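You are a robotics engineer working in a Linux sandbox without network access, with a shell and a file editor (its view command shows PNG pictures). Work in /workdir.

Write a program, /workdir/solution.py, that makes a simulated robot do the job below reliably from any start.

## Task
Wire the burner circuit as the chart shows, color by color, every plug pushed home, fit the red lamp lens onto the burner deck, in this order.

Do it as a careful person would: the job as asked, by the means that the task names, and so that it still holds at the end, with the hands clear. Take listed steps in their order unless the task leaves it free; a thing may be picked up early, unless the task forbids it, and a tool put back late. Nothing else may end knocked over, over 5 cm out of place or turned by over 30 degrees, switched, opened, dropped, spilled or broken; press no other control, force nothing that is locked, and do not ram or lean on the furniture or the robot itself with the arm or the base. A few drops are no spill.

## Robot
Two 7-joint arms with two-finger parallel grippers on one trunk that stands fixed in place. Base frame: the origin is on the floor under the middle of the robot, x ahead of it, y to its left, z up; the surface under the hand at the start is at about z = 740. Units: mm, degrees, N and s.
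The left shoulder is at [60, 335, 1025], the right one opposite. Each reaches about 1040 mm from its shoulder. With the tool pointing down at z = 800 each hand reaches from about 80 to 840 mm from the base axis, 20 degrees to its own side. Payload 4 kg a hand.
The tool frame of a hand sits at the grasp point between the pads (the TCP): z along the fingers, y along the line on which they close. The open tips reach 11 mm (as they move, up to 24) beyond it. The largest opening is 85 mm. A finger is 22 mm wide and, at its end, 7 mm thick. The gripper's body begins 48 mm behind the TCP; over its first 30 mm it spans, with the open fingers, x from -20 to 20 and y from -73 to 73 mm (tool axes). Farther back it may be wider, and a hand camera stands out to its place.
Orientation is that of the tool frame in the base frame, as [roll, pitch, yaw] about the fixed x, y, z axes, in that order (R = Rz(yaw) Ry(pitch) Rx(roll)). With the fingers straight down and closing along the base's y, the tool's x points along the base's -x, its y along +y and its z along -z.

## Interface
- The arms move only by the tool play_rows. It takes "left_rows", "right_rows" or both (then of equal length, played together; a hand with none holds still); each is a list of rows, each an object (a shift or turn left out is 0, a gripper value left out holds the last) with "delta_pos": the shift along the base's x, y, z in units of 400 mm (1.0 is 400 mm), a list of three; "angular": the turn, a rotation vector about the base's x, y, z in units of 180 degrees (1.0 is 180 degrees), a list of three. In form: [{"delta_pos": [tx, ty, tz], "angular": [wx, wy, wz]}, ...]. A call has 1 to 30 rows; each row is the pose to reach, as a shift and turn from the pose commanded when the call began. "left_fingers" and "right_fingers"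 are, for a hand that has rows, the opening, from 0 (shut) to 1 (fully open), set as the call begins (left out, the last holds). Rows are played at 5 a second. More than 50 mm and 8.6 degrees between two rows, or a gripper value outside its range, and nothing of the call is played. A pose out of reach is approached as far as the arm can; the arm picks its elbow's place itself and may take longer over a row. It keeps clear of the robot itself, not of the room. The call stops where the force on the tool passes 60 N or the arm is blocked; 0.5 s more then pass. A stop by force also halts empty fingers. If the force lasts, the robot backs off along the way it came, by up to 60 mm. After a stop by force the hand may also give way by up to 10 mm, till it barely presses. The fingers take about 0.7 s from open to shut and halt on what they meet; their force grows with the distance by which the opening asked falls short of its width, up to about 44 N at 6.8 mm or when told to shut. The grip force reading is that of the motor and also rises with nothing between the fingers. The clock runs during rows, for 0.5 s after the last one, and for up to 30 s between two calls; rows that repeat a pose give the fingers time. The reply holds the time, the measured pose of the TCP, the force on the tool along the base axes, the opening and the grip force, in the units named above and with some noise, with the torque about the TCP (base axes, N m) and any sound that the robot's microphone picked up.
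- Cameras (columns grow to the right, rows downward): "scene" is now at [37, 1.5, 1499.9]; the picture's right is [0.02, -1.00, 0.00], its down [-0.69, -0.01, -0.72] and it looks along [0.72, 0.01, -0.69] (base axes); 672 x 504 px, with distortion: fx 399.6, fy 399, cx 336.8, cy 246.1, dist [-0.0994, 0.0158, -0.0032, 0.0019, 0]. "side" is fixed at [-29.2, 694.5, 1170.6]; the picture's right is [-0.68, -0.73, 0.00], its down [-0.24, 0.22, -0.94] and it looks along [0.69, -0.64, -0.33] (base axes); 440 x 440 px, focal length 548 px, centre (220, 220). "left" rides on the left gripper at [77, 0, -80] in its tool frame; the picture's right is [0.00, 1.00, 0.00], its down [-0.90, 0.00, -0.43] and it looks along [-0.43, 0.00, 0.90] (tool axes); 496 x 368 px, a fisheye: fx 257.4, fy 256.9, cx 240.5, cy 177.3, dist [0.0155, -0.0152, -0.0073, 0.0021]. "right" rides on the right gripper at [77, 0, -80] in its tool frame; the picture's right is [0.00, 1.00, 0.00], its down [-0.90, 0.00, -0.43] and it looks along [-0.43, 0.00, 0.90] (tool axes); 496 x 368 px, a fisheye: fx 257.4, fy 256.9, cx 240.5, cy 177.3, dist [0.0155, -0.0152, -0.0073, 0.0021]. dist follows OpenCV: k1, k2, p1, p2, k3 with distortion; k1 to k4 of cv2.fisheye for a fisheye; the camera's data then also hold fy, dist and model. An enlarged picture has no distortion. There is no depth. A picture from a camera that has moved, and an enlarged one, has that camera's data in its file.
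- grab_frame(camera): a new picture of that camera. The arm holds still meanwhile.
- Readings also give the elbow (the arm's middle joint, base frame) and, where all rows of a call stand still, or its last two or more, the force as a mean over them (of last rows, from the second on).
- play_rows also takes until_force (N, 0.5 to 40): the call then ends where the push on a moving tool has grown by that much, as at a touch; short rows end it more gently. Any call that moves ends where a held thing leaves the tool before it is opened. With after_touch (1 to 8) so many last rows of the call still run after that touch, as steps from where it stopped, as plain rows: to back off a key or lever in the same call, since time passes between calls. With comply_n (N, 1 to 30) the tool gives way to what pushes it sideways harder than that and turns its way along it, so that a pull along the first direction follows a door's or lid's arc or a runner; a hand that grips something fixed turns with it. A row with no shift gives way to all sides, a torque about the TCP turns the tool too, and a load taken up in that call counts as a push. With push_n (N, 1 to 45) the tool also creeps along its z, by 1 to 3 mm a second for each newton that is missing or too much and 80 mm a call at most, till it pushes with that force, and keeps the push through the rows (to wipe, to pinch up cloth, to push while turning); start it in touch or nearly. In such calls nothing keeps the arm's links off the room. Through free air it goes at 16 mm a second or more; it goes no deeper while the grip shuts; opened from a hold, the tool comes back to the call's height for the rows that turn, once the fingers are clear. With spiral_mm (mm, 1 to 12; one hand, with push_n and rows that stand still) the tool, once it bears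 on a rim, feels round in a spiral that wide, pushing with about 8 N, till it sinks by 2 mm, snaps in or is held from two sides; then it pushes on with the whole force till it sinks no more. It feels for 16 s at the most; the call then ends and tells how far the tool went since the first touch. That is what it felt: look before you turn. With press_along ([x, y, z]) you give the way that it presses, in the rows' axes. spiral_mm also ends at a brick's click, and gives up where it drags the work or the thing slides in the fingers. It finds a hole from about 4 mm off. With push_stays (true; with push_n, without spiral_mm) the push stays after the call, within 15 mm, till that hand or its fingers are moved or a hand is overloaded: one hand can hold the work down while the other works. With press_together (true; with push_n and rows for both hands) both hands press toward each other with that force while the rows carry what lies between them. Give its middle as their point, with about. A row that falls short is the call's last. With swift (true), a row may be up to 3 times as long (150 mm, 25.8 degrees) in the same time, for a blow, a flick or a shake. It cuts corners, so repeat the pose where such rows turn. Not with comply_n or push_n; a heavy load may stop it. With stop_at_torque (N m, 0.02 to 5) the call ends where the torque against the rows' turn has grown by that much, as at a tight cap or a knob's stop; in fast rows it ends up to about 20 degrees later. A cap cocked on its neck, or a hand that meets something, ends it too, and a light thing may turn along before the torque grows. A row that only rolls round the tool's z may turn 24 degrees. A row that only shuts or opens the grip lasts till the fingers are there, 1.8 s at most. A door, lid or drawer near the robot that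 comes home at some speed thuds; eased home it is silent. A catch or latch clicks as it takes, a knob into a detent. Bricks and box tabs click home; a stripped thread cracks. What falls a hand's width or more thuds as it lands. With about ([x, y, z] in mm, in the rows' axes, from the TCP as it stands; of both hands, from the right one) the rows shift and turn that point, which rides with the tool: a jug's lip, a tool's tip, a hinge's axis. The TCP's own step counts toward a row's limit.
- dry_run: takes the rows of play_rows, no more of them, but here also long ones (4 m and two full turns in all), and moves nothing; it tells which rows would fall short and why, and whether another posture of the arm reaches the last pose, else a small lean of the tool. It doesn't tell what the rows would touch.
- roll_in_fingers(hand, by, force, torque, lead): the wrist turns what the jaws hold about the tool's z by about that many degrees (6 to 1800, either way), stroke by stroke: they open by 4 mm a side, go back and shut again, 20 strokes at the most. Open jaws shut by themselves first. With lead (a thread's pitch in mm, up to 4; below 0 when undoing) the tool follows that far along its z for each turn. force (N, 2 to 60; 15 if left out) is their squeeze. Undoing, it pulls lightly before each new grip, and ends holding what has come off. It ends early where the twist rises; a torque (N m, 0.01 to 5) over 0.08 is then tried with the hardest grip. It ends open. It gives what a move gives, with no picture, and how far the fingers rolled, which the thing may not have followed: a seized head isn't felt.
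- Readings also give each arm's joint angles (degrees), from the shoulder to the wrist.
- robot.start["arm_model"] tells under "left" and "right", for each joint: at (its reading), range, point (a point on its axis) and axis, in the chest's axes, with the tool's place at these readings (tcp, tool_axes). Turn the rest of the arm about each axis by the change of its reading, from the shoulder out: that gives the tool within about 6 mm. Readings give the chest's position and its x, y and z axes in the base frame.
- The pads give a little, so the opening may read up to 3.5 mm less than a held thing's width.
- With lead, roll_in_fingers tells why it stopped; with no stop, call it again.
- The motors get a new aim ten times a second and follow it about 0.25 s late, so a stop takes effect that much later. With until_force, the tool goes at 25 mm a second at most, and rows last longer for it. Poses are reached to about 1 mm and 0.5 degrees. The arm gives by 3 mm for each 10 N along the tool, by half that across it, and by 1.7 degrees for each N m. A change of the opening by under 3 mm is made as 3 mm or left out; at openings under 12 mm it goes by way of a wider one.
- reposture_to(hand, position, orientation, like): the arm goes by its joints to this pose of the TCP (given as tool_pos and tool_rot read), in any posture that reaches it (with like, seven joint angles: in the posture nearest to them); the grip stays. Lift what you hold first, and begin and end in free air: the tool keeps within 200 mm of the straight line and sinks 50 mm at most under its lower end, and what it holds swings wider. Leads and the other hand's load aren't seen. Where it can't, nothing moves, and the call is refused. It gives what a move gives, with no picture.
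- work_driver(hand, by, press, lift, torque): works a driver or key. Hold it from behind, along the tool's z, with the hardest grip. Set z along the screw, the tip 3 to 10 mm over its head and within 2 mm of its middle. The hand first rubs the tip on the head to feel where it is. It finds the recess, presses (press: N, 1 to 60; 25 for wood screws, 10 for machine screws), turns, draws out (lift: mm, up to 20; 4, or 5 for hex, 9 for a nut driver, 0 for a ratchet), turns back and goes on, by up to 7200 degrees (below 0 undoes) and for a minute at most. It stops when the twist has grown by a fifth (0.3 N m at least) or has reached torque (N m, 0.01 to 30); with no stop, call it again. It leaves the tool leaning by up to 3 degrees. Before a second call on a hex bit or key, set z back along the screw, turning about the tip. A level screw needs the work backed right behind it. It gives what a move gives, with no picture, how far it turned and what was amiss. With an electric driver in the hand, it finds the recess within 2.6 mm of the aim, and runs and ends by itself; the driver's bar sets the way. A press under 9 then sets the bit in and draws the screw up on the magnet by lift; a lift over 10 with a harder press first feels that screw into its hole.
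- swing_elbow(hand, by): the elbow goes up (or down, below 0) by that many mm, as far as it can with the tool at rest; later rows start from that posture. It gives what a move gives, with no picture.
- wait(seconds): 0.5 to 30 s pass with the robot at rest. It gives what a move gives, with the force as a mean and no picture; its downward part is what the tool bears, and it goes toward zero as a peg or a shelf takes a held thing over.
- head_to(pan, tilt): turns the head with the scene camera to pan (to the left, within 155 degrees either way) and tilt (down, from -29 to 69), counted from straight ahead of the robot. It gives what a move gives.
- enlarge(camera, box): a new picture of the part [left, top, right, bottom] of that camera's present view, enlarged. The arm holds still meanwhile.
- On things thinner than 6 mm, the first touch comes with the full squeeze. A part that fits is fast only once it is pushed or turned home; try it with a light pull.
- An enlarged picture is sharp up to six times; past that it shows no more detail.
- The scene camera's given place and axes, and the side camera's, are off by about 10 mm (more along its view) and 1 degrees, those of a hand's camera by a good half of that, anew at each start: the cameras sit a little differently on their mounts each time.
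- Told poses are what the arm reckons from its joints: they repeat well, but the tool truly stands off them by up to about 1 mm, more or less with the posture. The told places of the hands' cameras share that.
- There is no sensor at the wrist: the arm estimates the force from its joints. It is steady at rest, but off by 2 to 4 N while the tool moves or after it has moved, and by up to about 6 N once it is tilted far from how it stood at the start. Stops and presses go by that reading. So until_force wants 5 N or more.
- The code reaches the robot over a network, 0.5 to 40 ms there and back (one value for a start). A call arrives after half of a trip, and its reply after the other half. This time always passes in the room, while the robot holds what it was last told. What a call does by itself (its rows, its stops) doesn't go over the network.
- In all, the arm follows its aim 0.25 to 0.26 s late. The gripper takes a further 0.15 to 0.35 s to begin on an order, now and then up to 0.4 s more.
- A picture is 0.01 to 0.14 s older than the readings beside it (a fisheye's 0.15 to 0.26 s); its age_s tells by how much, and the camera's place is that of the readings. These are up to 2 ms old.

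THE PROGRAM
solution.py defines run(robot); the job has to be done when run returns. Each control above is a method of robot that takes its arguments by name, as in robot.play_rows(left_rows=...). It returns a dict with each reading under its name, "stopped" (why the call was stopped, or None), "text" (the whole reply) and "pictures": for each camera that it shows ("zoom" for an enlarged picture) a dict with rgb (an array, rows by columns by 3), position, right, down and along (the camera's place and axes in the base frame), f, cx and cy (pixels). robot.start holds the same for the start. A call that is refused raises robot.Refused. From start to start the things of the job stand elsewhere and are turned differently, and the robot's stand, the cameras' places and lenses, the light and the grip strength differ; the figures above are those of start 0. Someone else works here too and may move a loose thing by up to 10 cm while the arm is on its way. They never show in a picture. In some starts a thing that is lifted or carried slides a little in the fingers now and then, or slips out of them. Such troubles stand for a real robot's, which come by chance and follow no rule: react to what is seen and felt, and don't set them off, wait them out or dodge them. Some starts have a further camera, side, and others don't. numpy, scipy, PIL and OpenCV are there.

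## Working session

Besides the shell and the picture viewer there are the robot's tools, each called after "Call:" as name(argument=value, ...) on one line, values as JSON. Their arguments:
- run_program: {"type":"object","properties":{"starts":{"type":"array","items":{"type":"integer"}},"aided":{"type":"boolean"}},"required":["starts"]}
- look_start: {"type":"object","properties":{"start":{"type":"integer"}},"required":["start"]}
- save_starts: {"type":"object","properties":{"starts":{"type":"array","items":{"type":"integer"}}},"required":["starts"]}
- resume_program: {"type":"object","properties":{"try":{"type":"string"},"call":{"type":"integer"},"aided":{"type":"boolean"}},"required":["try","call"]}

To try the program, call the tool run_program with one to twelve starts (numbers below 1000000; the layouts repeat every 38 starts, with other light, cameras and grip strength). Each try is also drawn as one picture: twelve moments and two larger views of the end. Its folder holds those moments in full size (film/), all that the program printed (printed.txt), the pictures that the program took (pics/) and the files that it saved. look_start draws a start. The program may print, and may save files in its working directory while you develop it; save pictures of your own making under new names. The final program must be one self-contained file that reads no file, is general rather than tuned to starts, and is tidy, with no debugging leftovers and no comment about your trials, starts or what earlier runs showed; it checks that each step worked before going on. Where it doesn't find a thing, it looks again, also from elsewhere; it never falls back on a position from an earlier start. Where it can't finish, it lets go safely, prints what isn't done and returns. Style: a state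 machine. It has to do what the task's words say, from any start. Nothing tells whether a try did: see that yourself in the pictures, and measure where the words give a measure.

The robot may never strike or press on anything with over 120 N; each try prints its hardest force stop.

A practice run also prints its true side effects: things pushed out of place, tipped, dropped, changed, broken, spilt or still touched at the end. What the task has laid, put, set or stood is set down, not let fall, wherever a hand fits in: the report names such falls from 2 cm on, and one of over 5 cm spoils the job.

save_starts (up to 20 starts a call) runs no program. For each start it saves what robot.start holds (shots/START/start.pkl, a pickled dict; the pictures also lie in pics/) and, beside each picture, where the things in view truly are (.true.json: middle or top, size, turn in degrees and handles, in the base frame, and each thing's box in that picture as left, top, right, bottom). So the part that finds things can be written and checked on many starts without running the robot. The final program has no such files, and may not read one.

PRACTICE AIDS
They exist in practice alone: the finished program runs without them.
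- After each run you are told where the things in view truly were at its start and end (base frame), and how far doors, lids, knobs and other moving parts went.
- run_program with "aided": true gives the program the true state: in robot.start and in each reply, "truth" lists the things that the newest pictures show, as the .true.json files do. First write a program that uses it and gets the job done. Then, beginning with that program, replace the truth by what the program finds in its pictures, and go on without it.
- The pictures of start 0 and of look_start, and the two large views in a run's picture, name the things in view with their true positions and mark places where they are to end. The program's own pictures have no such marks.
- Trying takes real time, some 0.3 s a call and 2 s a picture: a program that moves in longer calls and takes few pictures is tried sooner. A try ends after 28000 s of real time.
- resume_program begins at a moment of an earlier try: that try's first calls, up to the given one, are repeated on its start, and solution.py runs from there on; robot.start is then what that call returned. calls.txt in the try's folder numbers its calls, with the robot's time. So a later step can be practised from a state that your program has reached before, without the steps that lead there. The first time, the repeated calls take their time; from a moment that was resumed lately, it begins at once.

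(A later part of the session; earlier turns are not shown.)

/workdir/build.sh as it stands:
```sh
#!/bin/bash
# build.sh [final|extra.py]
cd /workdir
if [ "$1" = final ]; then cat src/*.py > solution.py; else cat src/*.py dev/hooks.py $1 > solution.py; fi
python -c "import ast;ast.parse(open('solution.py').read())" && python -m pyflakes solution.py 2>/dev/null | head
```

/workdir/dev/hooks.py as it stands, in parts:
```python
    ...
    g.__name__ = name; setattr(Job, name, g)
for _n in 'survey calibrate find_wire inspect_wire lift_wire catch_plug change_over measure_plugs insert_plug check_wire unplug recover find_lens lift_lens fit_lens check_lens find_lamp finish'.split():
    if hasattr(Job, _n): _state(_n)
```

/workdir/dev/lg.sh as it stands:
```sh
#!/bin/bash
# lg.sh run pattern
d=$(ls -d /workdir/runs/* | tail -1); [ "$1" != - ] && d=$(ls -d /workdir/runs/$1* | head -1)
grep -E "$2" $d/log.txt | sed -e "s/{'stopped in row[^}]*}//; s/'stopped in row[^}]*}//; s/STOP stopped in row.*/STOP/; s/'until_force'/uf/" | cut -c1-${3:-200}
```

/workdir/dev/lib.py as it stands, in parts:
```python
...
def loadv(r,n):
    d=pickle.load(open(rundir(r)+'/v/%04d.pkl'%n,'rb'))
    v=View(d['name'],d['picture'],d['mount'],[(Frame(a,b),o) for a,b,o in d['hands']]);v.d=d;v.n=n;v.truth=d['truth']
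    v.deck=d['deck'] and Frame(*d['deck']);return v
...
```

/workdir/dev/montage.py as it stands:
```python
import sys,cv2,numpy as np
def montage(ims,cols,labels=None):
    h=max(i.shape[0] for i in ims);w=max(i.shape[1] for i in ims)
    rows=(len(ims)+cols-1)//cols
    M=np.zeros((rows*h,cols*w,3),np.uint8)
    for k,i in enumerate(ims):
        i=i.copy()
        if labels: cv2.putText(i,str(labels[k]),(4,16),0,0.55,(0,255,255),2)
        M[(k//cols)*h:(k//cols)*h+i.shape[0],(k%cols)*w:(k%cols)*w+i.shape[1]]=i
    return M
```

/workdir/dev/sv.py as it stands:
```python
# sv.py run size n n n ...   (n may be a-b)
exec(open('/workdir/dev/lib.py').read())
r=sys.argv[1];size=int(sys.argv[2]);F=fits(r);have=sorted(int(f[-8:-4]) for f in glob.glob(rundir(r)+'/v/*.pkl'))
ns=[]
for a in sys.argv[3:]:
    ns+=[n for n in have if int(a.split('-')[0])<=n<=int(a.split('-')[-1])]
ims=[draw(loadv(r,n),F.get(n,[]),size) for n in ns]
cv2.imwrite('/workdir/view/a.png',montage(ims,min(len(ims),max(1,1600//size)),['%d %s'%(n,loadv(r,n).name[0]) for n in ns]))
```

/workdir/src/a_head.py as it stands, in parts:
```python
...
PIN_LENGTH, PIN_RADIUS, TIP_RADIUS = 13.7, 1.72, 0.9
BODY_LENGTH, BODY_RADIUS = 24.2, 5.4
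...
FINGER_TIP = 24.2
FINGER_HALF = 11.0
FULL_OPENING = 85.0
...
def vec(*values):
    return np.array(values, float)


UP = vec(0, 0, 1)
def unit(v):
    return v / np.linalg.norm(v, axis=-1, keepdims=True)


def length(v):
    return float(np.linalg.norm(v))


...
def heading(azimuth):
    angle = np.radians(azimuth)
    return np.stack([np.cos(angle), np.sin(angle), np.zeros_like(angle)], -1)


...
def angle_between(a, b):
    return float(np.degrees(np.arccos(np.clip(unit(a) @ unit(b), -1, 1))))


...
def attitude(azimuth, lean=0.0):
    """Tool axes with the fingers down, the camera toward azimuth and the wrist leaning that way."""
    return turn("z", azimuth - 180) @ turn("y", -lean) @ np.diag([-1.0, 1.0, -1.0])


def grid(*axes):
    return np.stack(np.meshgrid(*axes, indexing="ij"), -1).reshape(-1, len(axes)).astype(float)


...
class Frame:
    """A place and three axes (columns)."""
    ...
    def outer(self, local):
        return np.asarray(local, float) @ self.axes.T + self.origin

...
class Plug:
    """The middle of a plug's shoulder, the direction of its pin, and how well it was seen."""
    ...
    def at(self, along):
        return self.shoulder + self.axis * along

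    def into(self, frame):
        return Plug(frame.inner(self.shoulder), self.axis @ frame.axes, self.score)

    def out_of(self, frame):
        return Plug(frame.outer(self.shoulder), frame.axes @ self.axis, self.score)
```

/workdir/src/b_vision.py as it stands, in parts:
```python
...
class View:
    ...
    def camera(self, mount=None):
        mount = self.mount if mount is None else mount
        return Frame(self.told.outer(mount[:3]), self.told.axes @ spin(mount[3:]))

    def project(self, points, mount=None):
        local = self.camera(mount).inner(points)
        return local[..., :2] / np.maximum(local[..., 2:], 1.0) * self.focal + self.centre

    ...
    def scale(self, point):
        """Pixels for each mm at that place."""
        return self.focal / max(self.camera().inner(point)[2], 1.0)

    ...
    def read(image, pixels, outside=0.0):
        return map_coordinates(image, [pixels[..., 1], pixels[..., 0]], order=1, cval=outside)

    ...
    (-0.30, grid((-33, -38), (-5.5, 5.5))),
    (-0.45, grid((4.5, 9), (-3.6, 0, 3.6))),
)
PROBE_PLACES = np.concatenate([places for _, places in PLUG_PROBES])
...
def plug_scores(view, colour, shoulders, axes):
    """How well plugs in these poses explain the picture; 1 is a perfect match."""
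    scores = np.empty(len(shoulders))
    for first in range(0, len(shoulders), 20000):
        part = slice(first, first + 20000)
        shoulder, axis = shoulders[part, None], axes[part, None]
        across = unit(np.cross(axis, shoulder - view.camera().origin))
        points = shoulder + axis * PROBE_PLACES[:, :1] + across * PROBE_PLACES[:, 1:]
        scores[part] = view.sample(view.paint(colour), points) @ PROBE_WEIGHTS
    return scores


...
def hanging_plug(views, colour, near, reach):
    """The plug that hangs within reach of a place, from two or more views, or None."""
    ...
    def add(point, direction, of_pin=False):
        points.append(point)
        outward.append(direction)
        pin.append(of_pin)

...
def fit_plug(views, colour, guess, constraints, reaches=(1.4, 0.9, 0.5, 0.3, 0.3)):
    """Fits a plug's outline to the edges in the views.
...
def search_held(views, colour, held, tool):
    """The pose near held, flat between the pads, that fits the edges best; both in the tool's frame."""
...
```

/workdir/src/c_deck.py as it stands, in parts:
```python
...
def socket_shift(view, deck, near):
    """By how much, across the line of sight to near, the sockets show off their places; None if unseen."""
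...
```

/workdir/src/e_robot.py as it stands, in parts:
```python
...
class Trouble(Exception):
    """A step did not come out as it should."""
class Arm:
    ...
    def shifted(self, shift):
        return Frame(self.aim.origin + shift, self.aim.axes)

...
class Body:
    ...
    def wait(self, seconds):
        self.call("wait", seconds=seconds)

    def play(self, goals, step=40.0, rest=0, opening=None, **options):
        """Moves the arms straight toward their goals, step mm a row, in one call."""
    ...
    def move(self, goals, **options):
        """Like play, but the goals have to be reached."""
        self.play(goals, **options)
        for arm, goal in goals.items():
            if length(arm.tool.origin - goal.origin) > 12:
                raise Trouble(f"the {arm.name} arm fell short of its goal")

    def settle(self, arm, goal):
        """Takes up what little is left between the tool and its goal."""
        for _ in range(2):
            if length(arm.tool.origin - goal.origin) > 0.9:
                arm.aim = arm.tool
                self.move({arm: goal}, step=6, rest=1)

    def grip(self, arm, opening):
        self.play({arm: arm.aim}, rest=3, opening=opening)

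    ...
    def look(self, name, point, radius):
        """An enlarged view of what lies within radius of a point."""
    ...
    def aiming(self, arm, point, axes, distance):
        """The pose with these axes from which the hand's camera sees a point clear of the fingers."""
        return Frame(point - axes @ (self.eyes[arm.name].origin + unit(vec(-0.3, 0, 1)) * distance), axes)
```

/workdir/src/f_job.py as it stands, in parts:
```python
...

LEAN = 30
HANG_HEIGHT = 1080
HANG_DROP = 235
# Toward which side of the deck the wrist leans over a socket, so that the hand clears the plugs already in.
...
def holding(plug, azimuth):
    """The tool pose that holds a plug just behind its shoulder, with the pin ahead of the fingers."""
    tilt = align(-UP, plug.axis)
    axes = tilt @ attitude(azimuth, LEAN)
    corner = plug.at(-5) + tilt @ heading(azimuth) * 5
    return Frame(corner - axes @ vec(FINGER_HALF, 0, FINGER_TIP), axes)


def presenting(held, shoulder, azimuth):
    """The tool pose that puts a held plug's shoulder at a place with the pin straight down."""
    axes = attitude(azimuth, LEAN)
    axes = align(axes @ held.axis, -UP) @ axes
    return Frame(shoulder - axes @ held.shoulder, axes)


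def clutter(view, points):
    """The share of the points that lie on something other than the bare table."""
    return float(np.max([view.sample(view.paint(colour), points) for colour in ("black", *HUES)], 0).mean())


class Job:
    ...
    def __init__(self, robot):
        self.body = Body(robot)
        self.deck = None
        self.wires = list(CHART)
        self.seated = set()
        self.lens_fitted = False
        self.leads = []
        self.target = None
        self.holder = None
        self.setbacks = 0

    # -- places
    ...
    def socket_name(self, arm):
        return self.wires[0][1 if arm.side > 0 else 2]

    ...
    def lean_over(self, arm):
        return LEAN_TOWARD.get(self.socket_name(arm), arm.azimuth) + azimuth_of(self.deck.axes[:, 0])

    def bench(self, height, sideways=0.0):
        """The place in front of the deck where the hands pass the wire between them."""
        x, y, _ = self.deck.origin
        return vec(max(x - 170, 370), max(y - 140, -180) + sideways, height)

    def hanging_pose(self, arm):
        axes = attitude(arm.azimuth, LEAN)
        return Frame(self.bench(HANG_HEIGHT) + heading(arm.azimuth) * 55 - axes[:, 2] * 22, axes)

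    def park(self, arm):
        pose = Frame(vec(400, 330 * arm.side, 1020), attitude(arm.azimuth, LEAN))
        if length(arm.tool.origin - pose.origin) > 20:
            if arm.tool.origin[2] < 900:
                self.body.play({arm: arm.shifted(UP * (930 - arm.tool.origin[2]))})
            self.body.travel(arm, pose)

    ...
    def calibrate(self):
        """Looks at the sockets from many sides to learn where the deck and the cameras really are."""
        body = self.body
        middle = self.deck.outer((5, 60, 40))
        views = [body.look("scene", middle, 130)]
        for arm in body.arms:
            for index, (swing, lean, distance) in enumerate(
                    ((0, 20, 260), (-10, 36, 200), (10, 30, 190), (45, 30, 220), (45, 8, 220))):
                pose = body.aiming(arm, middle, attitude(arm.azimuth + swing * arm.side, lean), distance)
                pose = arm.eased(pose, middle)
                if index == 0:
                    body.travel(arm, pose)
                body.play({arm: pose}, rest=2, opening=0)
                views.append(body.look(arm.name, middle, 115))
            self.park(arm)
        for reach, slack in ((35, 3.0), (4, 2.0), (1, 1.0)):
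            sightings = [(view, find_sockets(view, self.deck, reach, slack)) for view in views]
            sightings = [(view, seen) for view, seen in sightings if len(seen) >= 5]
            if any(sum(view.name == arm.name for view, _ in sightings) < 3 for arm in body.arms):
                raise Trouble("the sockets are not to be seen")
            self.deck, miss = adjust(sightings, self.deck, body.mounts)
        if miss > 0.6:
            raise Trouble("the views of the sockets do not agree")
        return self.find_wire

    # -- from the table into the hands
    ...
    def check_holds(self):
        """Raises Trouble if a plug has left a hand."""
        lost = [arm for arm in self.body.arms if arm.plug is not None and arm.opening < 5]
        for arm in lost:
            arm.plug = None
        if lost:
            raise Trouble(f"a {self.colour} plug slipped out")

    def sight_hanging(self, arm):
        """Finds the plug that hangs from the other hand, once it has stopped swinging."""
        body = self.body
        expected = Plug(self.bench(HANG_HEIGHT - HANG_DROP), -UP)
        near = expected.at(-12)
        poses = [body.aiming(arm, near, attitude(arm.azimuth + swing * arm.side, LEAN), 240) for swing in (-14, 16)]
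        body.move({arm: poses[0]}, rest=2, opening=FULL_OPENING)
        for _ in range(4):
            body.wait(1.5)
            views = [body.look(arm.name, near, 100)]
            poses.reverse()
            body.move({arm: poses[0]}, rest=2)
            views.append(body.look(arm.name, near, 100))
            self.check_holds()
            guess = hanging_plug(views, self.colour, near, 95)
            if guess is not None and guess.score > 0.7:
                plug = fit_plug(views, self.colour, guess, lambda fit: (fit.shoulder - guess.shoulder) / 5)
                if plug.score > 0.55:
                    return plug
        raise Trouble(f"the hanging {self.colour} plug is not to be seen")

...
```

```bash
cd /workdir && dev/lg.sh 012 "REL|snap|socket_shift|fit_plug|hanging|==" 230 | tail -48; tail -6 runs/012_start0/log.txt | cut -c1-200; python dev/sv.py 012 400 125-160
```

```text
   > fit_plug 0.1s [60] [ 480.5 -160.   838.2] tilt 5.7 az 189 s1.00 err[0.5 0.  0.2] truetilt 6
== change_over black after #62
== catch_plug black after #66
   > hanging_plug 0.3s [69, 71] [ 449.1 -131.   857.9] tilt 15.3 az 173 s1.00 err[-1.9  1.  -2.1] truetilt 16
   > fit_plug 0.2s [69, 71] [ 450.1 -131.2  860.3] tilt 15.4 az 174 s0.98 err[-0.9  0.8  0.3] truetilt 16
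   > fit_plug 0.1s [73] [ 450.5 -131.7  859.9] tilt 15.3 az 174 s1.00 err[-0.5  0.3 -0.1] truetilt 16
== measure_plugs black after #75
   > fit_plug 0.1s [78, 79] [ 479.4 -100.7  908.6] tilt 1.4 az 134 s0.63 err[ 0.4 -0.7 -0.4] truetilt 1
   > fit_plug 0.1s [80, 81] [ 477.6 -190.8  909.1] tilt 0.3 az 267 s0.36 err[-0.4 -0.8  0.1] truetilt 1
== insert_plug black after #81
  #83 118s play L[666.5 148.9 837. ] F[ 2.  0. -2.] w10.8 REL[-0.7 -0.7 27.9] R[638.2  -9.4 889.2] F[ 2.  1. -1.] w10.4   
  #84 119s wait L[666.7 149.1 837.4] F[ 2.  0. -2.] w10.8 REL[-0.5 -0.5 28.3] R[638.3  -9.4 889.4] F[ 2.  1. -2.] w10.4   
   > fit_plug 0.1s [85] [673.8 144.5 815.2] tilt 0.1 az 134 s1.00 err[ 0.8 -0.5  0.2] truetilt 0
   > socket_shift 0.0s (85, array([ 0.2, -0.1,  0.3]))
  #86 120s play L[666.6 149.  826.3] F[ 1.  0. -2.] w10.8 REL[-0.5 -0.5 17.2]   
  #87 122s play L[667.5 149.5 819.1] F[-1.  1.  4.] w10.8 REL[ 0.5  0.1 10. ] {uf: 7}  
  #88 124s play L[667.6 149.3 814. ] F[-3.  2. 11.] w10.8 REL[ 0.8 -0.2  4.9] {uf: 16}  
  #89 127s play L[668.3 148.9 812.2] F[-6.  3. 25.] w10.4 REL[ 1.8 -0.8  3.2] {uf: 26}  
  #90 128s play L[668.  149.1 808.2] F[-5.  4. 25.] w10.4 REL[ 1.5 -0.6 -0.8] {uf: 36} {'heard': 'snap'} 
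  #91 129s play L[667.9 149.2 808.1] F[-4.  4. 12.] w10.4 REL[ 1.6 -0.6 -0.8]   
  #92 130s wait L[667.9 149.1 808.1] F[-4.  4. 12.] w10.4 REL[ 1.6 -0.7 -0.8] R[638.1  -9.5 889.5] F[ 1.  1. -1.] w10.4   
  #93 132s play L[667.8 149.2 808.1] F[ 0.  1. -2.] w20.0 REL[ 1.5 -0.6 -0.8]   
== insert_plug black after #95
  #97 139s play R[642.7  76.6 840.7] F[-1.  1. -4.] w10.4 REL[-0.3  0.  27.9]   
  #98 140s wait R[642.7  76.5 841. ] F[-1.  1. -4.] w10.4 REL[-0.2 -0.  28.2]   
   > fit_plug 0.1s [99] [647.6  81.2 819.1] tilt 0.4 az 107 s0.74 err[-0.4 -0.8  0.1] truetilt 0
   > socket_shift 0.0s (99, array([-0.3,  0.2, -0.2]))
  #100 142s play R[642.9  76.6 829.4] F[-1. -1. -1.] w10.4 REL[-0.4  0.5 16.6]   
  #101 144s play R[642.6  76.1 824.7] F[-2. -2. -1.] w10.4 REL[-0.8 -0.  11.9] {uf: 7}  STOP
  #102 146s play R[642.3  76.5 817.3] F[-7. -5. 12.] w10.4 REL[-0.8  0.2  4.5] {uf: 16}  
  #103 149s play R[642.3  76.7 812.8] F[-10.  -8.  21.] w10.4 REL[-0.7  0.6  0.1] {uf: 26} {'heard': 'snap'} 
  #104 150s play R[642.1  76.6 812.7] F[-7. -6. 12.] w10.4 REL[-0.7  0.5  0. ]   
  #105 151s wait R[642.1  76.6 812.7] F[-7. -6. 12.] w10.4 REL[-0.7  0.5  0. ]   
  #106 153s play R[642.1  76.6 812.7] F[-1. -1. -1.] w20.0 REL[-0.7  0.6  0. ]   
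== find_wire red after #108
== inspect_wire red after #116
== lift_wire red after #119
   > fit_plug 0.1s [121] [683.1 216.1 744.8] tilt 89.8 az 273 s0.91 err[ 0.1  0.1 -0.2] truetilt 90
== catch_plug red after #128
   > hanging_plug 0.2s [131, 133] [ 505.  -137.7  837.2] tilt 5.8 az 126 s1.00 err[ 6.   2.3 -7.8] truetilt 6
   > fit_plug 0.1s [131, 133] [ 504.3 -138.6  839.8] tilt 6.0 az 95 s0.71 err[ 5.3  1.4 -5.2] truetilt 6
   > fit_plug 0.1s [135] [ 503.1 -136.4  841.8] tilt 5.7 az 101 s0.72 err[ 4.1  3.6 -3.2] truetilt 7
== change_over red after #137
== catch_plug red after #141
   > hanging_plug 0.2s [144, 146] [ 438.6 -137.8  881.2] tilt 6.0 az 183 s1.00 err[ 0.6 -0.8 -4.8] truetilt 9
   > fit_plug 0.2s [144, 146] [ 437.9 -136.5  885.7] tilt 8.7 az 168 s0.72 err[-0.1  0.5 -0.3] truetilt 9
   > fit_plug 0.1s [148] [ 437.3 -138.6  885.5] tilt 8.4 az 165 s0.78 err[-3.7  4.4  2.5] truetilt 10
!! TROUBLE catch_plug the hanging red plug was missed
   > fit_plug 0.1s [148] [ 437.3 -138.6  885.5] tilt 8.4 az 165 s0.78 err[-3.7  4.4  2.5] truetilt 10
  #149 216s play L[ 435.1 -134.2  908.2] F[ 0. -2. -1.] w36.4   
  #150 218s play L[ 435.1 -134.2  908.2] F[ 0. -2. -0.] w0.0   
  #151 220s play L[ 435.1 -134.2  908.2] F[ 0. -2. -0.] w44.8   
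  #152 221s play L[393.6 -98.3 931.6] F[ 0. -0. -1.] w44.8   
!! TROUBLE catch_plug the hanging red plug was missed
```

View /workdir/view/a.png

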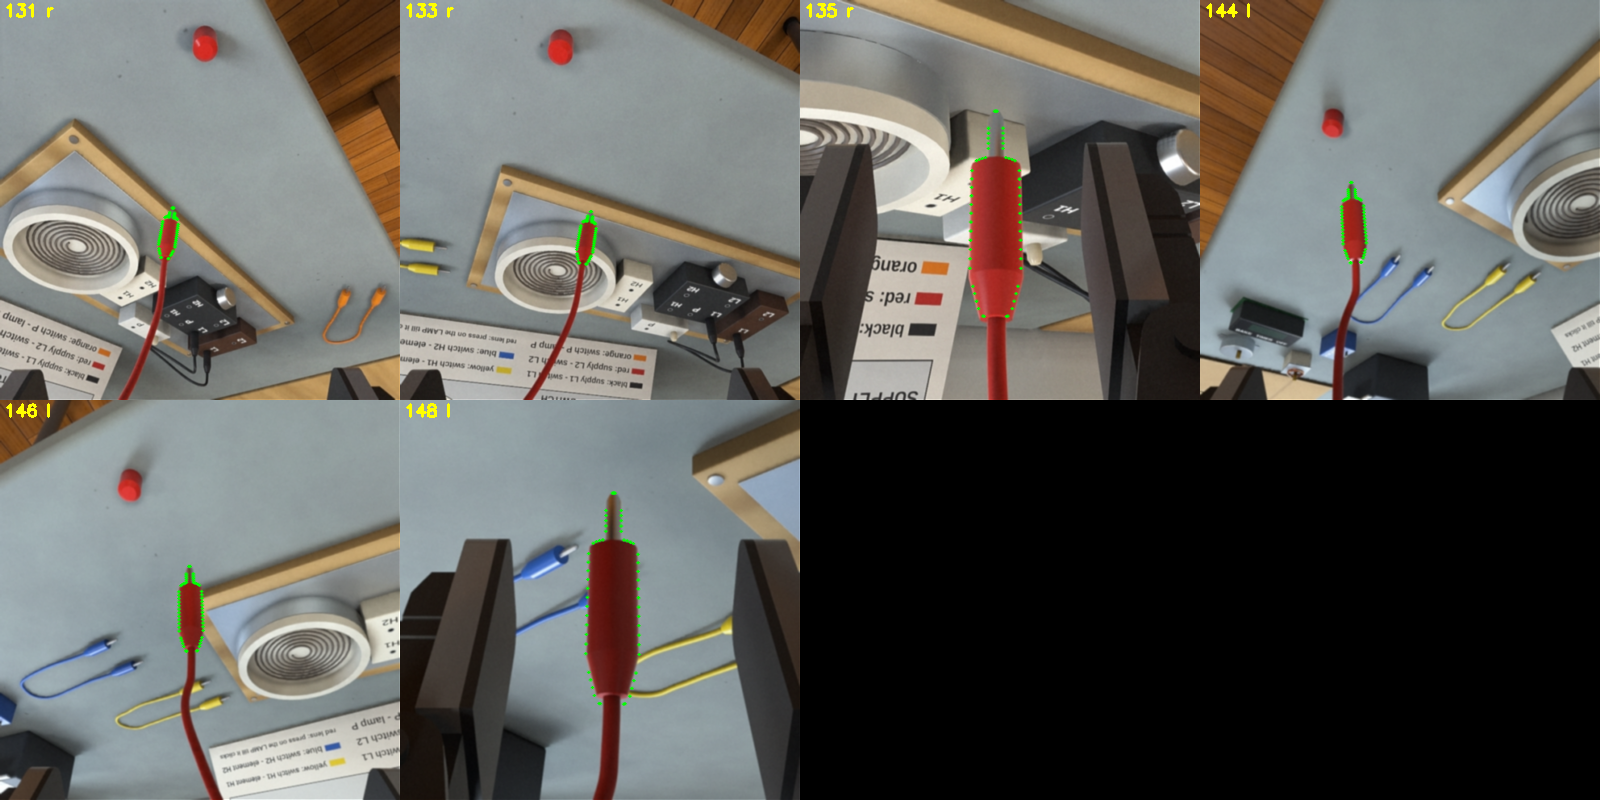

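```bash
cd /workdir && python - <<'E'
exec(open('/workdir/dev/lib.py').read())
for n in (69,71,73,131,133,135,144,146,148):
    v=loadv('012',n);c=v.d['colour']
    print(n,[(t['centre'],t['tilt'],t['yaw']) for t in v.truth if t['name']==c+' bullet plug'],[o for t,o in v.hands])
E
dev/lg.sh 012 "#1(3[4-9]|4[0-9]) " 150; ls runs/012_start0/film
```

```text
69 [([451.0, -132.0, 860.0], 16, -140.0), ([434.0, -183.0, 1077.0], 0, 112.0)] [85.1, 10.4]
71 [([451.0, -132.0, 860.0], 16, -140.0), ([433.0, -183.0, 1077.0], 0, 112.0)] [85.1, 10.4]
73 [([451.0, -132.0, 860.0], 16, -140.0), ([434.0, -183.0, 1077.0], 0, 112.0)] [36.4, 10.4]
131 [([502.0, -141.0, 846.0], 6, 174.0), ([433.0, -107.0, 1080.0], 60, -39.0)] [10.8, 85.1]
133 [([499.0, -140.0, 845.0], 6, 173.0), ([433.0, -107.0, 1080.0], 60, -39.0)] [10.8, 85.1]
135 [([499.0, -140.0, 845.0], 7, 173.0), ([433.0, -107.0, 1080.0], 60, -39.0)] [10.8, 36.4]
144 [([442.0, -175.0, 1079.0], 1, -162.0), ([438.0, -136.0, 886.0], 9, -139.0)] [85.1, 10.1]
146 [([442.0, -175.0, 1079.0], 1, -162.0), ([438.0, -137.0, 886.0], 9, -139.0)] [85.1, 10.1]
148 [([442.0, -175.0, 1079.0], 1, -162.0), ([441.0, -143.0, 883.0], 10, -147.0)] [36.4, 10.1]
  #134 196s play R[ 469.  -171.5  869.3] F[-0.  1. -3.] w36.4   
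  #136 198s play R[ 497.3 -143.3  863.6] F[-1. -0. -2.] w36.4   
  #137 200s play R[ 497.4 -143.4  863.7] F[-1.  0. -2.] w10.1   
  #138 202s play L[427.7 -53.2 998.8] F[-0. -0. -1.] w10.8 R[ 496.9 -213.7  974.1] F[ 0. -1. -3.] w10.1   
  #139 204s play L[469.2 -68.  933.7] F[-0. -2.  0.] w10.8 R[ 427.  -187.5 1098.8] F[-0.  0. -3.] w10.1   
  #140 206s play L[469.2 -67.9 933.7] F[-0. -2.  0.] w45.2   
  #141 207s play L[412.5 -19.6 977.5] F[ 0. -0. -1.] w45.2   
  #142 208s play L[438.4 -91.1 990.7] F[ 3. -1. -0.] w85.1   
  #143 210s wait R[ 427.1 -187.8 1098.5] F[-1. -0. -3.] w10.1   
  #145 212s play L[ 416.2 -118.2  991.1] F[-2.  0. -1.] w85.1   
  #147 214s play L[ 407.8 -108.4  924.1] F[ 0. -1. -1.] w36.4   
  #149 216s play L[ 435.1 -134.2  908.2] F[ 0. -2. -1.] w36.4   
00_0s.png
01_11s.png
02_30s.png
03_48s.png
04_62s.png
05_79s.png
06_96s.png
07_117s.png
08_139s.png
09_164s.png
10_188s.png
11_221s.png
```

View /workdir/runs/012_start0/film/11_221s.png

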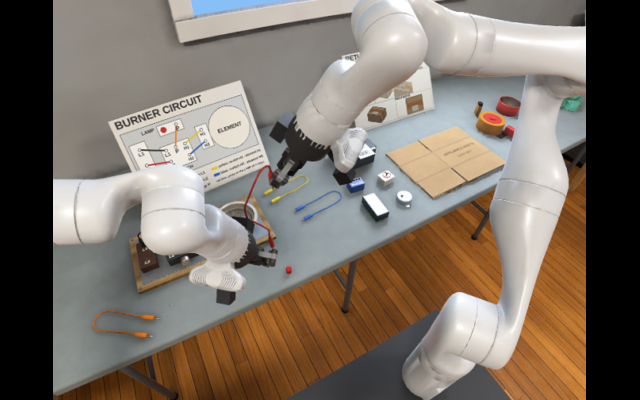

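```bash
cd /workdir && cat > solution.py <<'E'
import numpy as np
np.set_printoptions(suppress=True,precision=1)
def run(robot):
    h='right';p0=np.array(robot.start[h+'_tool_pos'])
    def show(t,r):
        print(t,'%.1f'%r['clock'],np.array(r[h+'_tool_pos'])-p0,r[h+'_ft_force'],r.get(h+'_mean force'),r[h+'_moment'],r.get('heard'),str(r['stopped'])[-60:])
        return r
    def rows(d,n,rest=0): return [{'delta_pos':list(np.array(d)*min(k,n)/n/400)} for k in range(1,n+1+rest)]
    show('w',robot.wait(seconds=.5))
    for f in (6,10,14,18,24,30):
        r=show('push%d'%f,robot.play_rows(right_rows=rows([0,0,0],1,8),push_n=f,press_along=[0,0,-1],push_stays=True))
        if r.get('heard'): break
    show('w',robot.wait(seconds=.5))
    show('rel',robot.play_rows(right_rows=rows([0,0,.1],1,2)))
    show('rel',robot.play_rows(right_rows=rows([0,0,0],1,2),right_fingers=.25))
E
```

```text
(no output)
```

Call:
resume_program(try="runs/012_start0", call=100)

```text
start 0: the program ran to its end; ended at 156 s after 8 calls; force stops 0; side effects: none; picture: runs/013_start0/film.png
truly, at the start (base frame, mm): black wire middle [826.0, 325.0, 743.0]; black bullet plug middle [778.0, 247.0, 745.0], turned 157.0 degrees; black bullet plug middle [820.0, 234.0, 745.0], turned -13.0 degrees; red wire middle [657.0, 303.0, 743.0]; red bullet plug middle [639.0, 214.0, 745.0], turned 179.0 degrees; red bullet plug middle [683.0, 216.0, 745.0], turned 12.0 degrees; orange wire middle [504.0, 259.0, 743.0]; orange bullet plug middle [437.0, 197.0, 745.0], turned -26.0 degrees; orange bullet plug middle [474.0, 173.0, 745.0], turned -30.0 degrees; yellow wire middle [729.0, -335.0, 743.0]; yellow bullet plug middle [690.0, -252.0, 745.0], turned 15.0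 degrees; yellow bullet plug middle [733.0, -243.0, 745.0], turned 15.0 degrees; blue wire middle [611.0, -397.0, 743.0]; blue bullet plug middle [578.0, -312.0, 745.0], turned 171.0 degrees; blue bullet plug middle [621.0, -307.0, 745.0], turned 19.0 degrees; burner deck middle [648.0, -5.0, 764.0], turned -90.0 degrees
truly, at the end (base frame, mm): black wire middle [696.0, 102.0, 808.0]; black bullet plug middle [674.0, 145.0, 793.0], turned -143.0 degrees; black bullet plug middle [648.0, 81.0, 791.0], turned 111.0 degrees; red wire middle [657.0, 303.0, 743.0]; red bullet plug middle [639.0, 214.0, 745.0], turned 179.0 degrees; red bullet plug middle [683.0, 216.0, 745.0], turned 12.0 degrees; orange wire middle [504.0, 259.0, 743.0]; orange bullet plug middle [437.0, 197.0, 745.0], turned -26.0 degrees; orange bullet plug middle [474.0, 173.0, 745.0], turned -30.0 degrees; yellow wire middle [729.0, -335.0, 743.0]; yellow bullet plug middle [690.0, -252.0, 745.0], turned 15.0 degrees; yellow bullet plug middle [733.0, -243.0, 745.0], turned 15.0 degrees; blue wire middle [611.0, -397.0, 743.0]; blue bullet plug middle [578.0, -312.0, 745.0], turned 171.0 degrees; blue bullet plug middle [621.0, -307.0, 745.0], turned 19.0 degrees; burner deck middle [648.0, -5.0, 764.0], turned -90.0 degrees
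w 142.3 [0. 0. 0.] [-1.7, -1.1, -1.6] [-1.5, -1.17, -1.51] [0.34, -0.33, 0.12] None None
push6 144.6 [  0.    0.1 -10.3] [-2.4, -2.4, 5.0] [-1.91, -2.08, 2.87] [0.18, -0.28, 0.2] None None
push10 146.9 [ -0.2   0.1 -11.6] [-3.4, -4.1, 9.6] [-3.36, -3.83, 8.8] [0.21, -0.21, 0.24] None None
push14 149.2 [ -0.3   0.2 -13. ] [-4.8, -4.8, 13.8] [-4.68, -4.98, 13.05] [0.15, -0.17, 0.21] None None
push18 151.5 [ -0.5   0.2 -16.9] [-7.3, -6.5, 18.7] [-6.38, -5.94, 16.48] [0.23, -0.19, 0.2] snap None
w 152.6 [ -0.5   0.2 -16.9] [-7.3, -6.4, 18.8] [-7.31, -6.51, 18.75] [0.22, -0.18, 0.19] None None
rel 153.7 [ -0.4   0.2 -16.9] [-7.1, -6.1, 17.4] [-6.94, -6.17, 17.66] [0.25, -0.25, 0.19] None None
rel 155.6 [ -0.5   0.1 -16.9] [-2.1, -1.5, -0.4] [-1.87, -1.37, -0.16] [0.29, -0.33, 0.2] None None
```

```bash
cd /workdir && python - <<'E'
s=open('src/b_vision.py').read()
s=s.replace('''        across = unit(np.cross(axis, shoulder - view.camera().origin))
        points = shoulder + axis * PROBE_PLACES[:, :1] + across * PROBE_PLACES[:, 1:]
''','''        across = np.cross(axis, unit(shoulder - view.camera().origin))
        sine = np.linalg.norm(across, axis=-1, keepdims=True).clip(0.3, 1)
        past_rim = (PROBE_PLACES[:, :1] > 0) * BODY_RADIUS * np.sqrt(1 - sine ** 2) / sine
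        points = shoulder + axis * (PROBE_PLACES[:, :1] + past_rim) + unit(across) * PROBE_PLACES[:, 1:]
''').replace("grid((4.5, 9), (-3.6, 0, 3.6))","grid((3, 8), (-3.6, 0, 3.6))")
open('src/b_vision.py','w').write(s)

s=open('src/f_job.py').read()
s=s.replace("LEAN = 30\nHANG_HEIGHT = 1080\nHANG_DROP = 235","LEAN = 35\nHANG_HEIGHT = 1080\nHANG_DROP = 220")
s=s.replace('''def clutter(view''','''def well_held(held):
    """Whether a plug lies in the fingers so that it can be pushed home."""
    body = held.shoulder - held.axis * np.arange(0.5, BODY_LENGTH)[:, None]
    pinched = np.sum((abs(body[:, 0]) < FINGER_HALF) & (body[:, 2] < FINGER_TIP))
    proud = (held.shoulder - vec(FINGER_HALF, 0, FINGER_TIP)) @ held.axis
    return pinched >= 9 and proud > 1.2 and 20 < np.degrees(np.arctan2(held.axis[0], held.axis[2])) < 47


def clutter(view''')
s=s.replace('''    def hanging_pose(self, arm):
        axes = attitude(arm.azimuth, LEAN)
        return Frame(self.bench(HANG_HEIGHT) + heading(arm.azimuth) * 55 - axes[:, 2] * 22, axes)
''','''    def hanging_pose(self, arm):
        """The pose in which the wire arches away from the hand's camera and hangs over the bench."""
        azimuth = arm.azimuth + arm.side * HANG_TWISTS[self.misses % len(HANG_TWISTS)]
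        axes = attitude(azimuth, 12 if arm.upright else 30)
        return Frame(self.bench(HANG_HEIGHT) + heading(azimuth) * 55 - axes[:, 2] * 22, axes)
''').replace("HANG_DROP = 220\n","HANG_DROP = 220\nHANG_TWISTS = (0, 35, 0, -12)\n").replace("        self.setbacks = 0\n","        self.misses = 0\n        self.setbacks = 0\n")
a=s.index('    def sight_hanging(self');b=s.index('def run(robot):')
s=s[:a]+'''    def sight_hanging(self, arm, near, reach):
        """The plug that hangs from the holder, seen by both hands at once, or None."""
        views = [self.body.look(hand.name, near, reach + 25) for hand in (arm, self.holder)]
        guess = hanging_plug(views, self.colour, near, reach)
        if guess is None or guess.score < 0.55:
            return None
        plug = fit_plug(views, self.colour, guess, lambda fit: (fit.shoulder - guess.shoulder) / 4,
                        (2.0, 1.4, 0.9, 0.5, 0.3))
        return plug if plug.score > 0.3 and angle_between(plug.axis, -UP) < 40 else None

    def await_hanging(self, arm, near, reach):
        """The hanging plug, once two looks in a row show it at the same place."""
        last = None
        for attempt in range(10):
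            self.check_holds()
            plug = self.sight_hanging(arm, near, reach) if last is None else self.sight_hanging(arm, last.at(-12), 30)
            if plug is not None and last is not None and length(plug.at(-12) - last.at(-12)) < 1.5 + 0.2 * attempt:
                return plug
            if plug is None and last is None and attempt >= 2:
                break
            last = plug
            self.body.wait(0.5 + 0.25 * (attempt % 3))
        self.misses += 1
        raise Trouble(f"the hanging {self.colour} plug is not to be seen at rest")

    def catch_plug(self):
        """The free hand takes the plug that hangs from the holder."""
        body = self.body
        arm = body.other(self.holder)
        near = self.bench(HANG_HEIGHT - HANG_DROP)
        body.move({arm: body.aiming(arm, near, attitude(arm.azimuth, LEAN), 240)}, rest=3, opening=FULL_OPENING)
        plug = self.await_hanging(arm, near, 85)
        back = unit(heading(arm.azimuth) + 0.4 * UP)
        for _ in range(3):
            pose, last = holding(plug, arm.azimuth), plug
            body.move({arm: Frame(pose.origin + back * 24, pose.axes)}, step=25, rest=2, opening=45)
            plug = self.await_hanging(arm, plug.at(-12), 30)
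            if length(plug.at(-12) - last.at(-12)) < 5:
                break
        body.move({arm: holding(plug, arm.azimuth)}, step=10, rest=1, opening=32)
        body.grip(arm, 0)
        if not 8.5 < arm.opening < 12.5:
            self.misses += 1
            body.grip(arm, 45)
            raise Trouble(f"the hanging {self.colour} plug was missed")
        self.note_hold(arm, plug)
        return self.measure_plugs if self.holder.upright else self.change_over

    @staticmethod
    def note_hold(arm, plug):
        held = plug.into(arm.tool)
        arm.plug, arm.upright = Plug(held.shoulder * [1, 0, 1], unit(held.axis * [1, 0, 1])), True

    def level_hands(self, height):
        """Brings both hands, with the wire slack between them, side by side over the bench."""
        body = self.body
        high, low = sorted(body.arms, key=lambda arm: -arm.tool.origin[2])
        if high.tool.origin[2] > low.tool.origin[2] + 120:
            aside = vec(0, high.side, 0)
            body.move({high: high.shifted(aside * 40 - UP * 100), low: low.shifted(UP * 90 - aside * 60)}, step=25)
        body.move({arm: Frame(self.bench(height, 70 * arm.side), attitude(arm.azimuth, 30)) for arm in body.arms},
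                  step=25)

    def change_over(self):
        """The hand that has its plug well rises; the other, the holder so far, sinks and lets its plug hang."""
        body, old = self.body, self.holder
        new = body.other(old)
        self.level_hands(HANG_HEIGHT - 80)
        self.check_holds()
        body.move({old: Frame(self.bench(HANG_HEIGHT - 160, 60 * old.side), old.aim.axes),
                   new: self.hanging_pose(new)}, step=25, rest=1)
        self.check_holds()
        self.let_go(old, 45)
        self.holder = new
        return self.catch_plug

    def let_go(self, arm, opening):
        """Opens the fingers and draws them off the wire."""
        self.body.grip(arm, opening)
        arm.plug = None
        away = unit(arm.aim.axes[:, 0] * [1, 1, 0])
        self.body.play({arm: arm.shifted(away * 50 - arm.aim.axes[:, 2] * 50)}, step=15)

    def fit_held(self, arm, views, known, doubt):
        """Fits the plug between an arm's fingers, within about doubt mm of a known pose."""
        tool = arm.tool

        def constraints(fit):
            local = fit.into(tool)
            return np.concatenate([(local.shoulder - known.shoulder) / vec(doubt, 0.6, doubt),
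                                   (local.axis - known.axis) / vec(doubt / 30, 0.02, doubt / 30)])

        return fit_plug(views, self.colour, known.out_of(tool), constraints, (0.6, 0.4, 0.3)).into(tool)

    def measure_plugs(self):
        """Brings the hands side by side, so that each plug is seen by both hands' cameras."""
        body = self.body
        busy = [arm for arm in body.arms if arm.plug is not None]
        if len(busy) == 2 and abs(body.left.tool.origin[2] - body.right.tool.origin[2]) > 120:
            self.level_hands(HANG_HEIGHT - 100)
        if len(busy) == 2 and body.left.tool.origin[0] < self.bench(0)[0] + 40:
            middle = self.bench(900)
        else:
            middle = (self.socket(body.left) + self.socket(body.right)) / 2 + vec(-30, 0, 120)
        middle = middle + UP * 15 * (self.misses % 3)
        goals = {arm: presenting(arm.plug if arm in busy and well_held(arm.plug) else USUAL_HOLD,
                                 middle + vec(0, 48 * arm.side, 0), arm.azimuth) for arm in body.arms}
        body.move({arm: Frame(vec(*arm.aim.origin[:2], goals[arm].origin[2]), arm.aim.axes) for arm in body.arms},
                  step=25)
        body.move(goals, step=25, rest=3)
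        self.check_holds()
        for arm in busy:
            place = arm.plug.out_of(arm.tool)
            views = [body.look(arm.name, place.at(-9), 38), body.look(body.other(arm).name, place.at(0), 34)]
            arm.plug = self.fit_held(arm, views, search_held(views, self.colour, arm.plug, arm.tool), 2.0)
        for arm in busy:
            if not well_held(arm.plug):
                self.holder = arm
                return self.change_over if len(busy) == 2 else self.unplug
        return self.insert_plug

    # -- into the sockets

    def press(self, arm, force, seconds=1.6, **options):
        """Pushes straight down; tells whether something snapped home."""
        reply = self.body.play({arm: arm.aim}, rest=int(5 * seconds), push_n=force, press_along=[0, 0, -1], **options)
        return any(sound in str(reply.get("heard")) for sound in ("snap", "click"))

    def insert_plug(self):
        body = self.body
        waiting = [arm for arm in body.arms if arm.plug is not None]
        arm = min(waiting, key=lambda arm: not self.socket_name(arm).startswith(("supply", "lamp", "element")))
        other = body.other(arm)
        socket, azimuth = self.socket(arm), self.lean_over(arm)

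        def over(shift):
            return presenting(arm.plug, socket + shift, azimuth)

        def height():
            return (arm.plug.out_of(arm.tool).shoulder - socket)[2]

        if other.plug is None:
            self.stand_aside(other)
        for shift in (vec(-30, 0, 115), UP * 28):
            goals = {arm: over(shift)}
            if other.plug is not None:
                beside = socket + vec(-30, 150 * other.side, max(shift[2], 85))
                goals[other] = presenting(other.plug, beside, other.azimuth)
            body.move(goals, step=25, rest=2)
            self.check_holds()
        view = body.look(arm.name, socket + UP * 22, 55)
        now = search_held([view], self.colour, arm.plug, arm.tool)
        marks = [arm.tool.outer([plug.at(0), plug.at(PIN_LENGTH)]) for plug in (arm.plug, now)]
        if abs(view.project(marks[0]) - view.project(marks[1])).max() > 1.0 * view.scale(socket):
            self.misses += 1
            raise Trouble(f"the {self.colour} plug has moved in the fingers")
        arm.plug = self.fit_held(arm, [view], arm.plug, 0.2)
        shift = socket_shift(view, self.deck, socket)
        socket = socket + (0 if shift is None else shift)
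        body.move({arm: over(UP * (PIN_LENGTH + 2))}, step=6, rest=1)
        body.settle(arm, over(UP * (PIN_LENGTH + 2)))
        snapped = self.press(arm, 7)
        if height() > PIN_LENGTH - 3.5:
            snapped = self.press(arm, 9, spiral_mm=3)
        for force in (18, 26, 34, 42):
            if not snapped and height() < PIN_LENGTH - 3.5:
                snapped = self.press(arm, force)
        if not snapped:
            self.misses += 1
            body.play({arm: arm.shifted(UP * 30)}, step=6)
            raise Trouble(f"the {self.colour} plug did not go home in {self.socket_name(arm)}")
        self.seated.add(self.socket_name(arm))
        self.let_go(arm, 20)
        self.stand_aside(arm)
        return self.insert_plug if other.plug is not None else self.check_wire

    def stand_aside(self, arm):
        """Takes an empty hand up and out of the other's way."""
        place = self.deck.outer((-130, 50 + 230 * arm.side, 230))
        self.body.play({arm: Frame(vec(*arm.aim.origin[:2], max(arm.aim.origin[2], place[2] - 30)), arm.aim.axes)})
        self.body.play({arm: Frame(place, attitude(arm.azimuth, LEAN))})

    def check_wire(self):
        self.wires.pop(0)
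        self.misses = 0
        return self.find_wire if self.wires else None

    def unplug(self):
        raise RuntimeError("unplug")

    # -- after trouble

    def recover(self):
        """Sees what the hands still hold, and takes the work up from there."""
        body = self.body
        if self.deck is None or not self.calibrated:
            return self.survey
        for arm in body.arms:
            if arm.opening < 5:
                arm.plug = None
        busy = [arm for arm in body.arms if arm.plug is not None]
        if len(busy) == 2:
            flat = [arm for arm in busy if not arm.upright]
            self.holder = flat[0] if flat else self.holder
            return self.change_over if flat else self.measure_plugs
        if any(self.socket_name(arm) in self.seated for arm in body.arms):
            return self.measure_plugs if busy else self.unplug
        if not busy:
            return self.find_wire
        self.holder = busy[0]
        return self.hang_wire

    def hang_wire(self):
        body, arm = self.body, self.holder
        free = body.other(arm)
        body.play({free: free.shifted(heading(free.azimuth) * 70 + UP * 40)}, step=25)
        self.park(free)
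        body.move({arm: Frame(vec(*arm.aim.origin[:2], self.hanging_pose(arm).origin[2]), arm.aim.axes)}, step=25)
        body.move({arm: self.hanging_pose(arm)}, step=25)
        return self.catch_plug

    def run(self):
        state = self.survey
        while state is not None:
            try:
                state = state()
            except Trouble as trouble:
                print(trouble)
                self.setbacks += 1
                state = self.recover if self.setbacks < 8 else None


'''+s[b:]
s=s.replace('''def presenting(held''','''USUAL_HOLD = Plug(np.zeros(3), -UP).into(holding(Plug(np.zeros(3), -UP), 180))


def presenting(held''')
s=s.replace("        self.deck = None\n        self.wires","        self.deck = None\n        self.calibrated = False\n        self.wires").replace('''do not agree")
''','''do not agree")
        self.calibrated = True
''')
s=s.replace("Frame(vec(400, 330 * arm.side, 1020), attitude(arm.azimuth, LEAN))","Frame(vec(400, 330 * arm.side, 1020), attitude(arm.azimuth, 30))")
open('src/f_job.py','w').write(s)
s=open('dev/hooks.py').read()
s=s.replace("check_wire unplug","check_wire hang_wire unplug")
open('dev/hooks.py','w').write(s)
E
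./build.sh; python -c "import solution"
```

```text
(no output)
```

Call:
run_program(starts=[0], aided=true)

```text
start 0: the program ran to its end; ended at 621 s after 478 calls; force stops 1, the hardest at 86 N; side effects: none; picture: runs/014_start0/film.png
truly, at the start (base frame, mm): black wire middle [826.0, 325.0, 743.0]; black bullet plug middle [778.0, 247.0, 745.0], turned 157.0 degrees; black bullet plug middle [820.0, 234.0, 745.0], turned -13.0 degrees; red wire middle [657.0, 303.0, 743.0]; red bullet plug middle [639.0, 214.0, 745.0], turned 179.0 degrees; red bullet plug middle [683.0, 216.0, 745.0], turned 12.0 degrees; orange wire middle [504.0, 259.0, 743.0]; orange bullet plug middle [437.0, 197.0, 745.0], turned -26.0 degrees; orange bullet plug middle [474.0, 173.0, 745.0], turned -30.0 degrees; yellow wire middle [729.0, -335.0, 743.0]; yellow bullet plug middle [690.0, -252.0, 745.0], turned 15.0 degrees; yellow bullet plug middle [733.0, -243.0, 745.0], turned 15.0 degrees; blue wire middle [611.0, -397.0, 743.0]; blue bullet plug middle [578.0, -312.0, 745.0], turned 171.0 degrees; blue bullet plug middle [621.0, -307.0, 745.0], turned 19.0 degrees; burner deck middle [648.0, -5.0, 764.0], turned -90.0 degrees
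truly, at the end (base frame, mm): black wire middle [697.0, 100.0, 810.0]; black bullet plug middle [674.0, 145.0, 787.0], turned -171.0 degrees; black bullet plug middle [648.0, 81.0, 791.0], turned 111.0 degrees; red wire middle [626.0, 96.0, 871.0]; red bullet plug middle [614.0, 81.0, 791.0], turned -165.0 degrees; red bullet plug middle [628.0, 145.0, 787.0], turned 171.0 degrees; orange wire middle [707.0, 71.0, 820.0]; orange bullet plug middle [648.0, 53.0, 791.0], turned -113.0 degrees; orange bullet plug middle [707.0, 27.0, 787.0], turned 110.0 degrees; yellow wire middle [687.0, 28.0, 818.0]; yellow bullet plug middle [669.0, -33.0, 787.0], turned 12.0 degrees; yellow bullet plug middle [648.0, 25.0, 791.0], turned 108.0 degrees; blue wire middle [665.0, 17.0, 830.0]; blue bullet plug middle [635.0, -33.0, 787.0], turned -5.0 degrees; blue bullet plug middle [614.0, 25.0, 791.0], turned 107.0 degrees; burner deck middle [648.0, -5.0, 764.0], turned -90.0 degrees
the red plug has moved in the fingers
the blue plug has moved in the fingers
```

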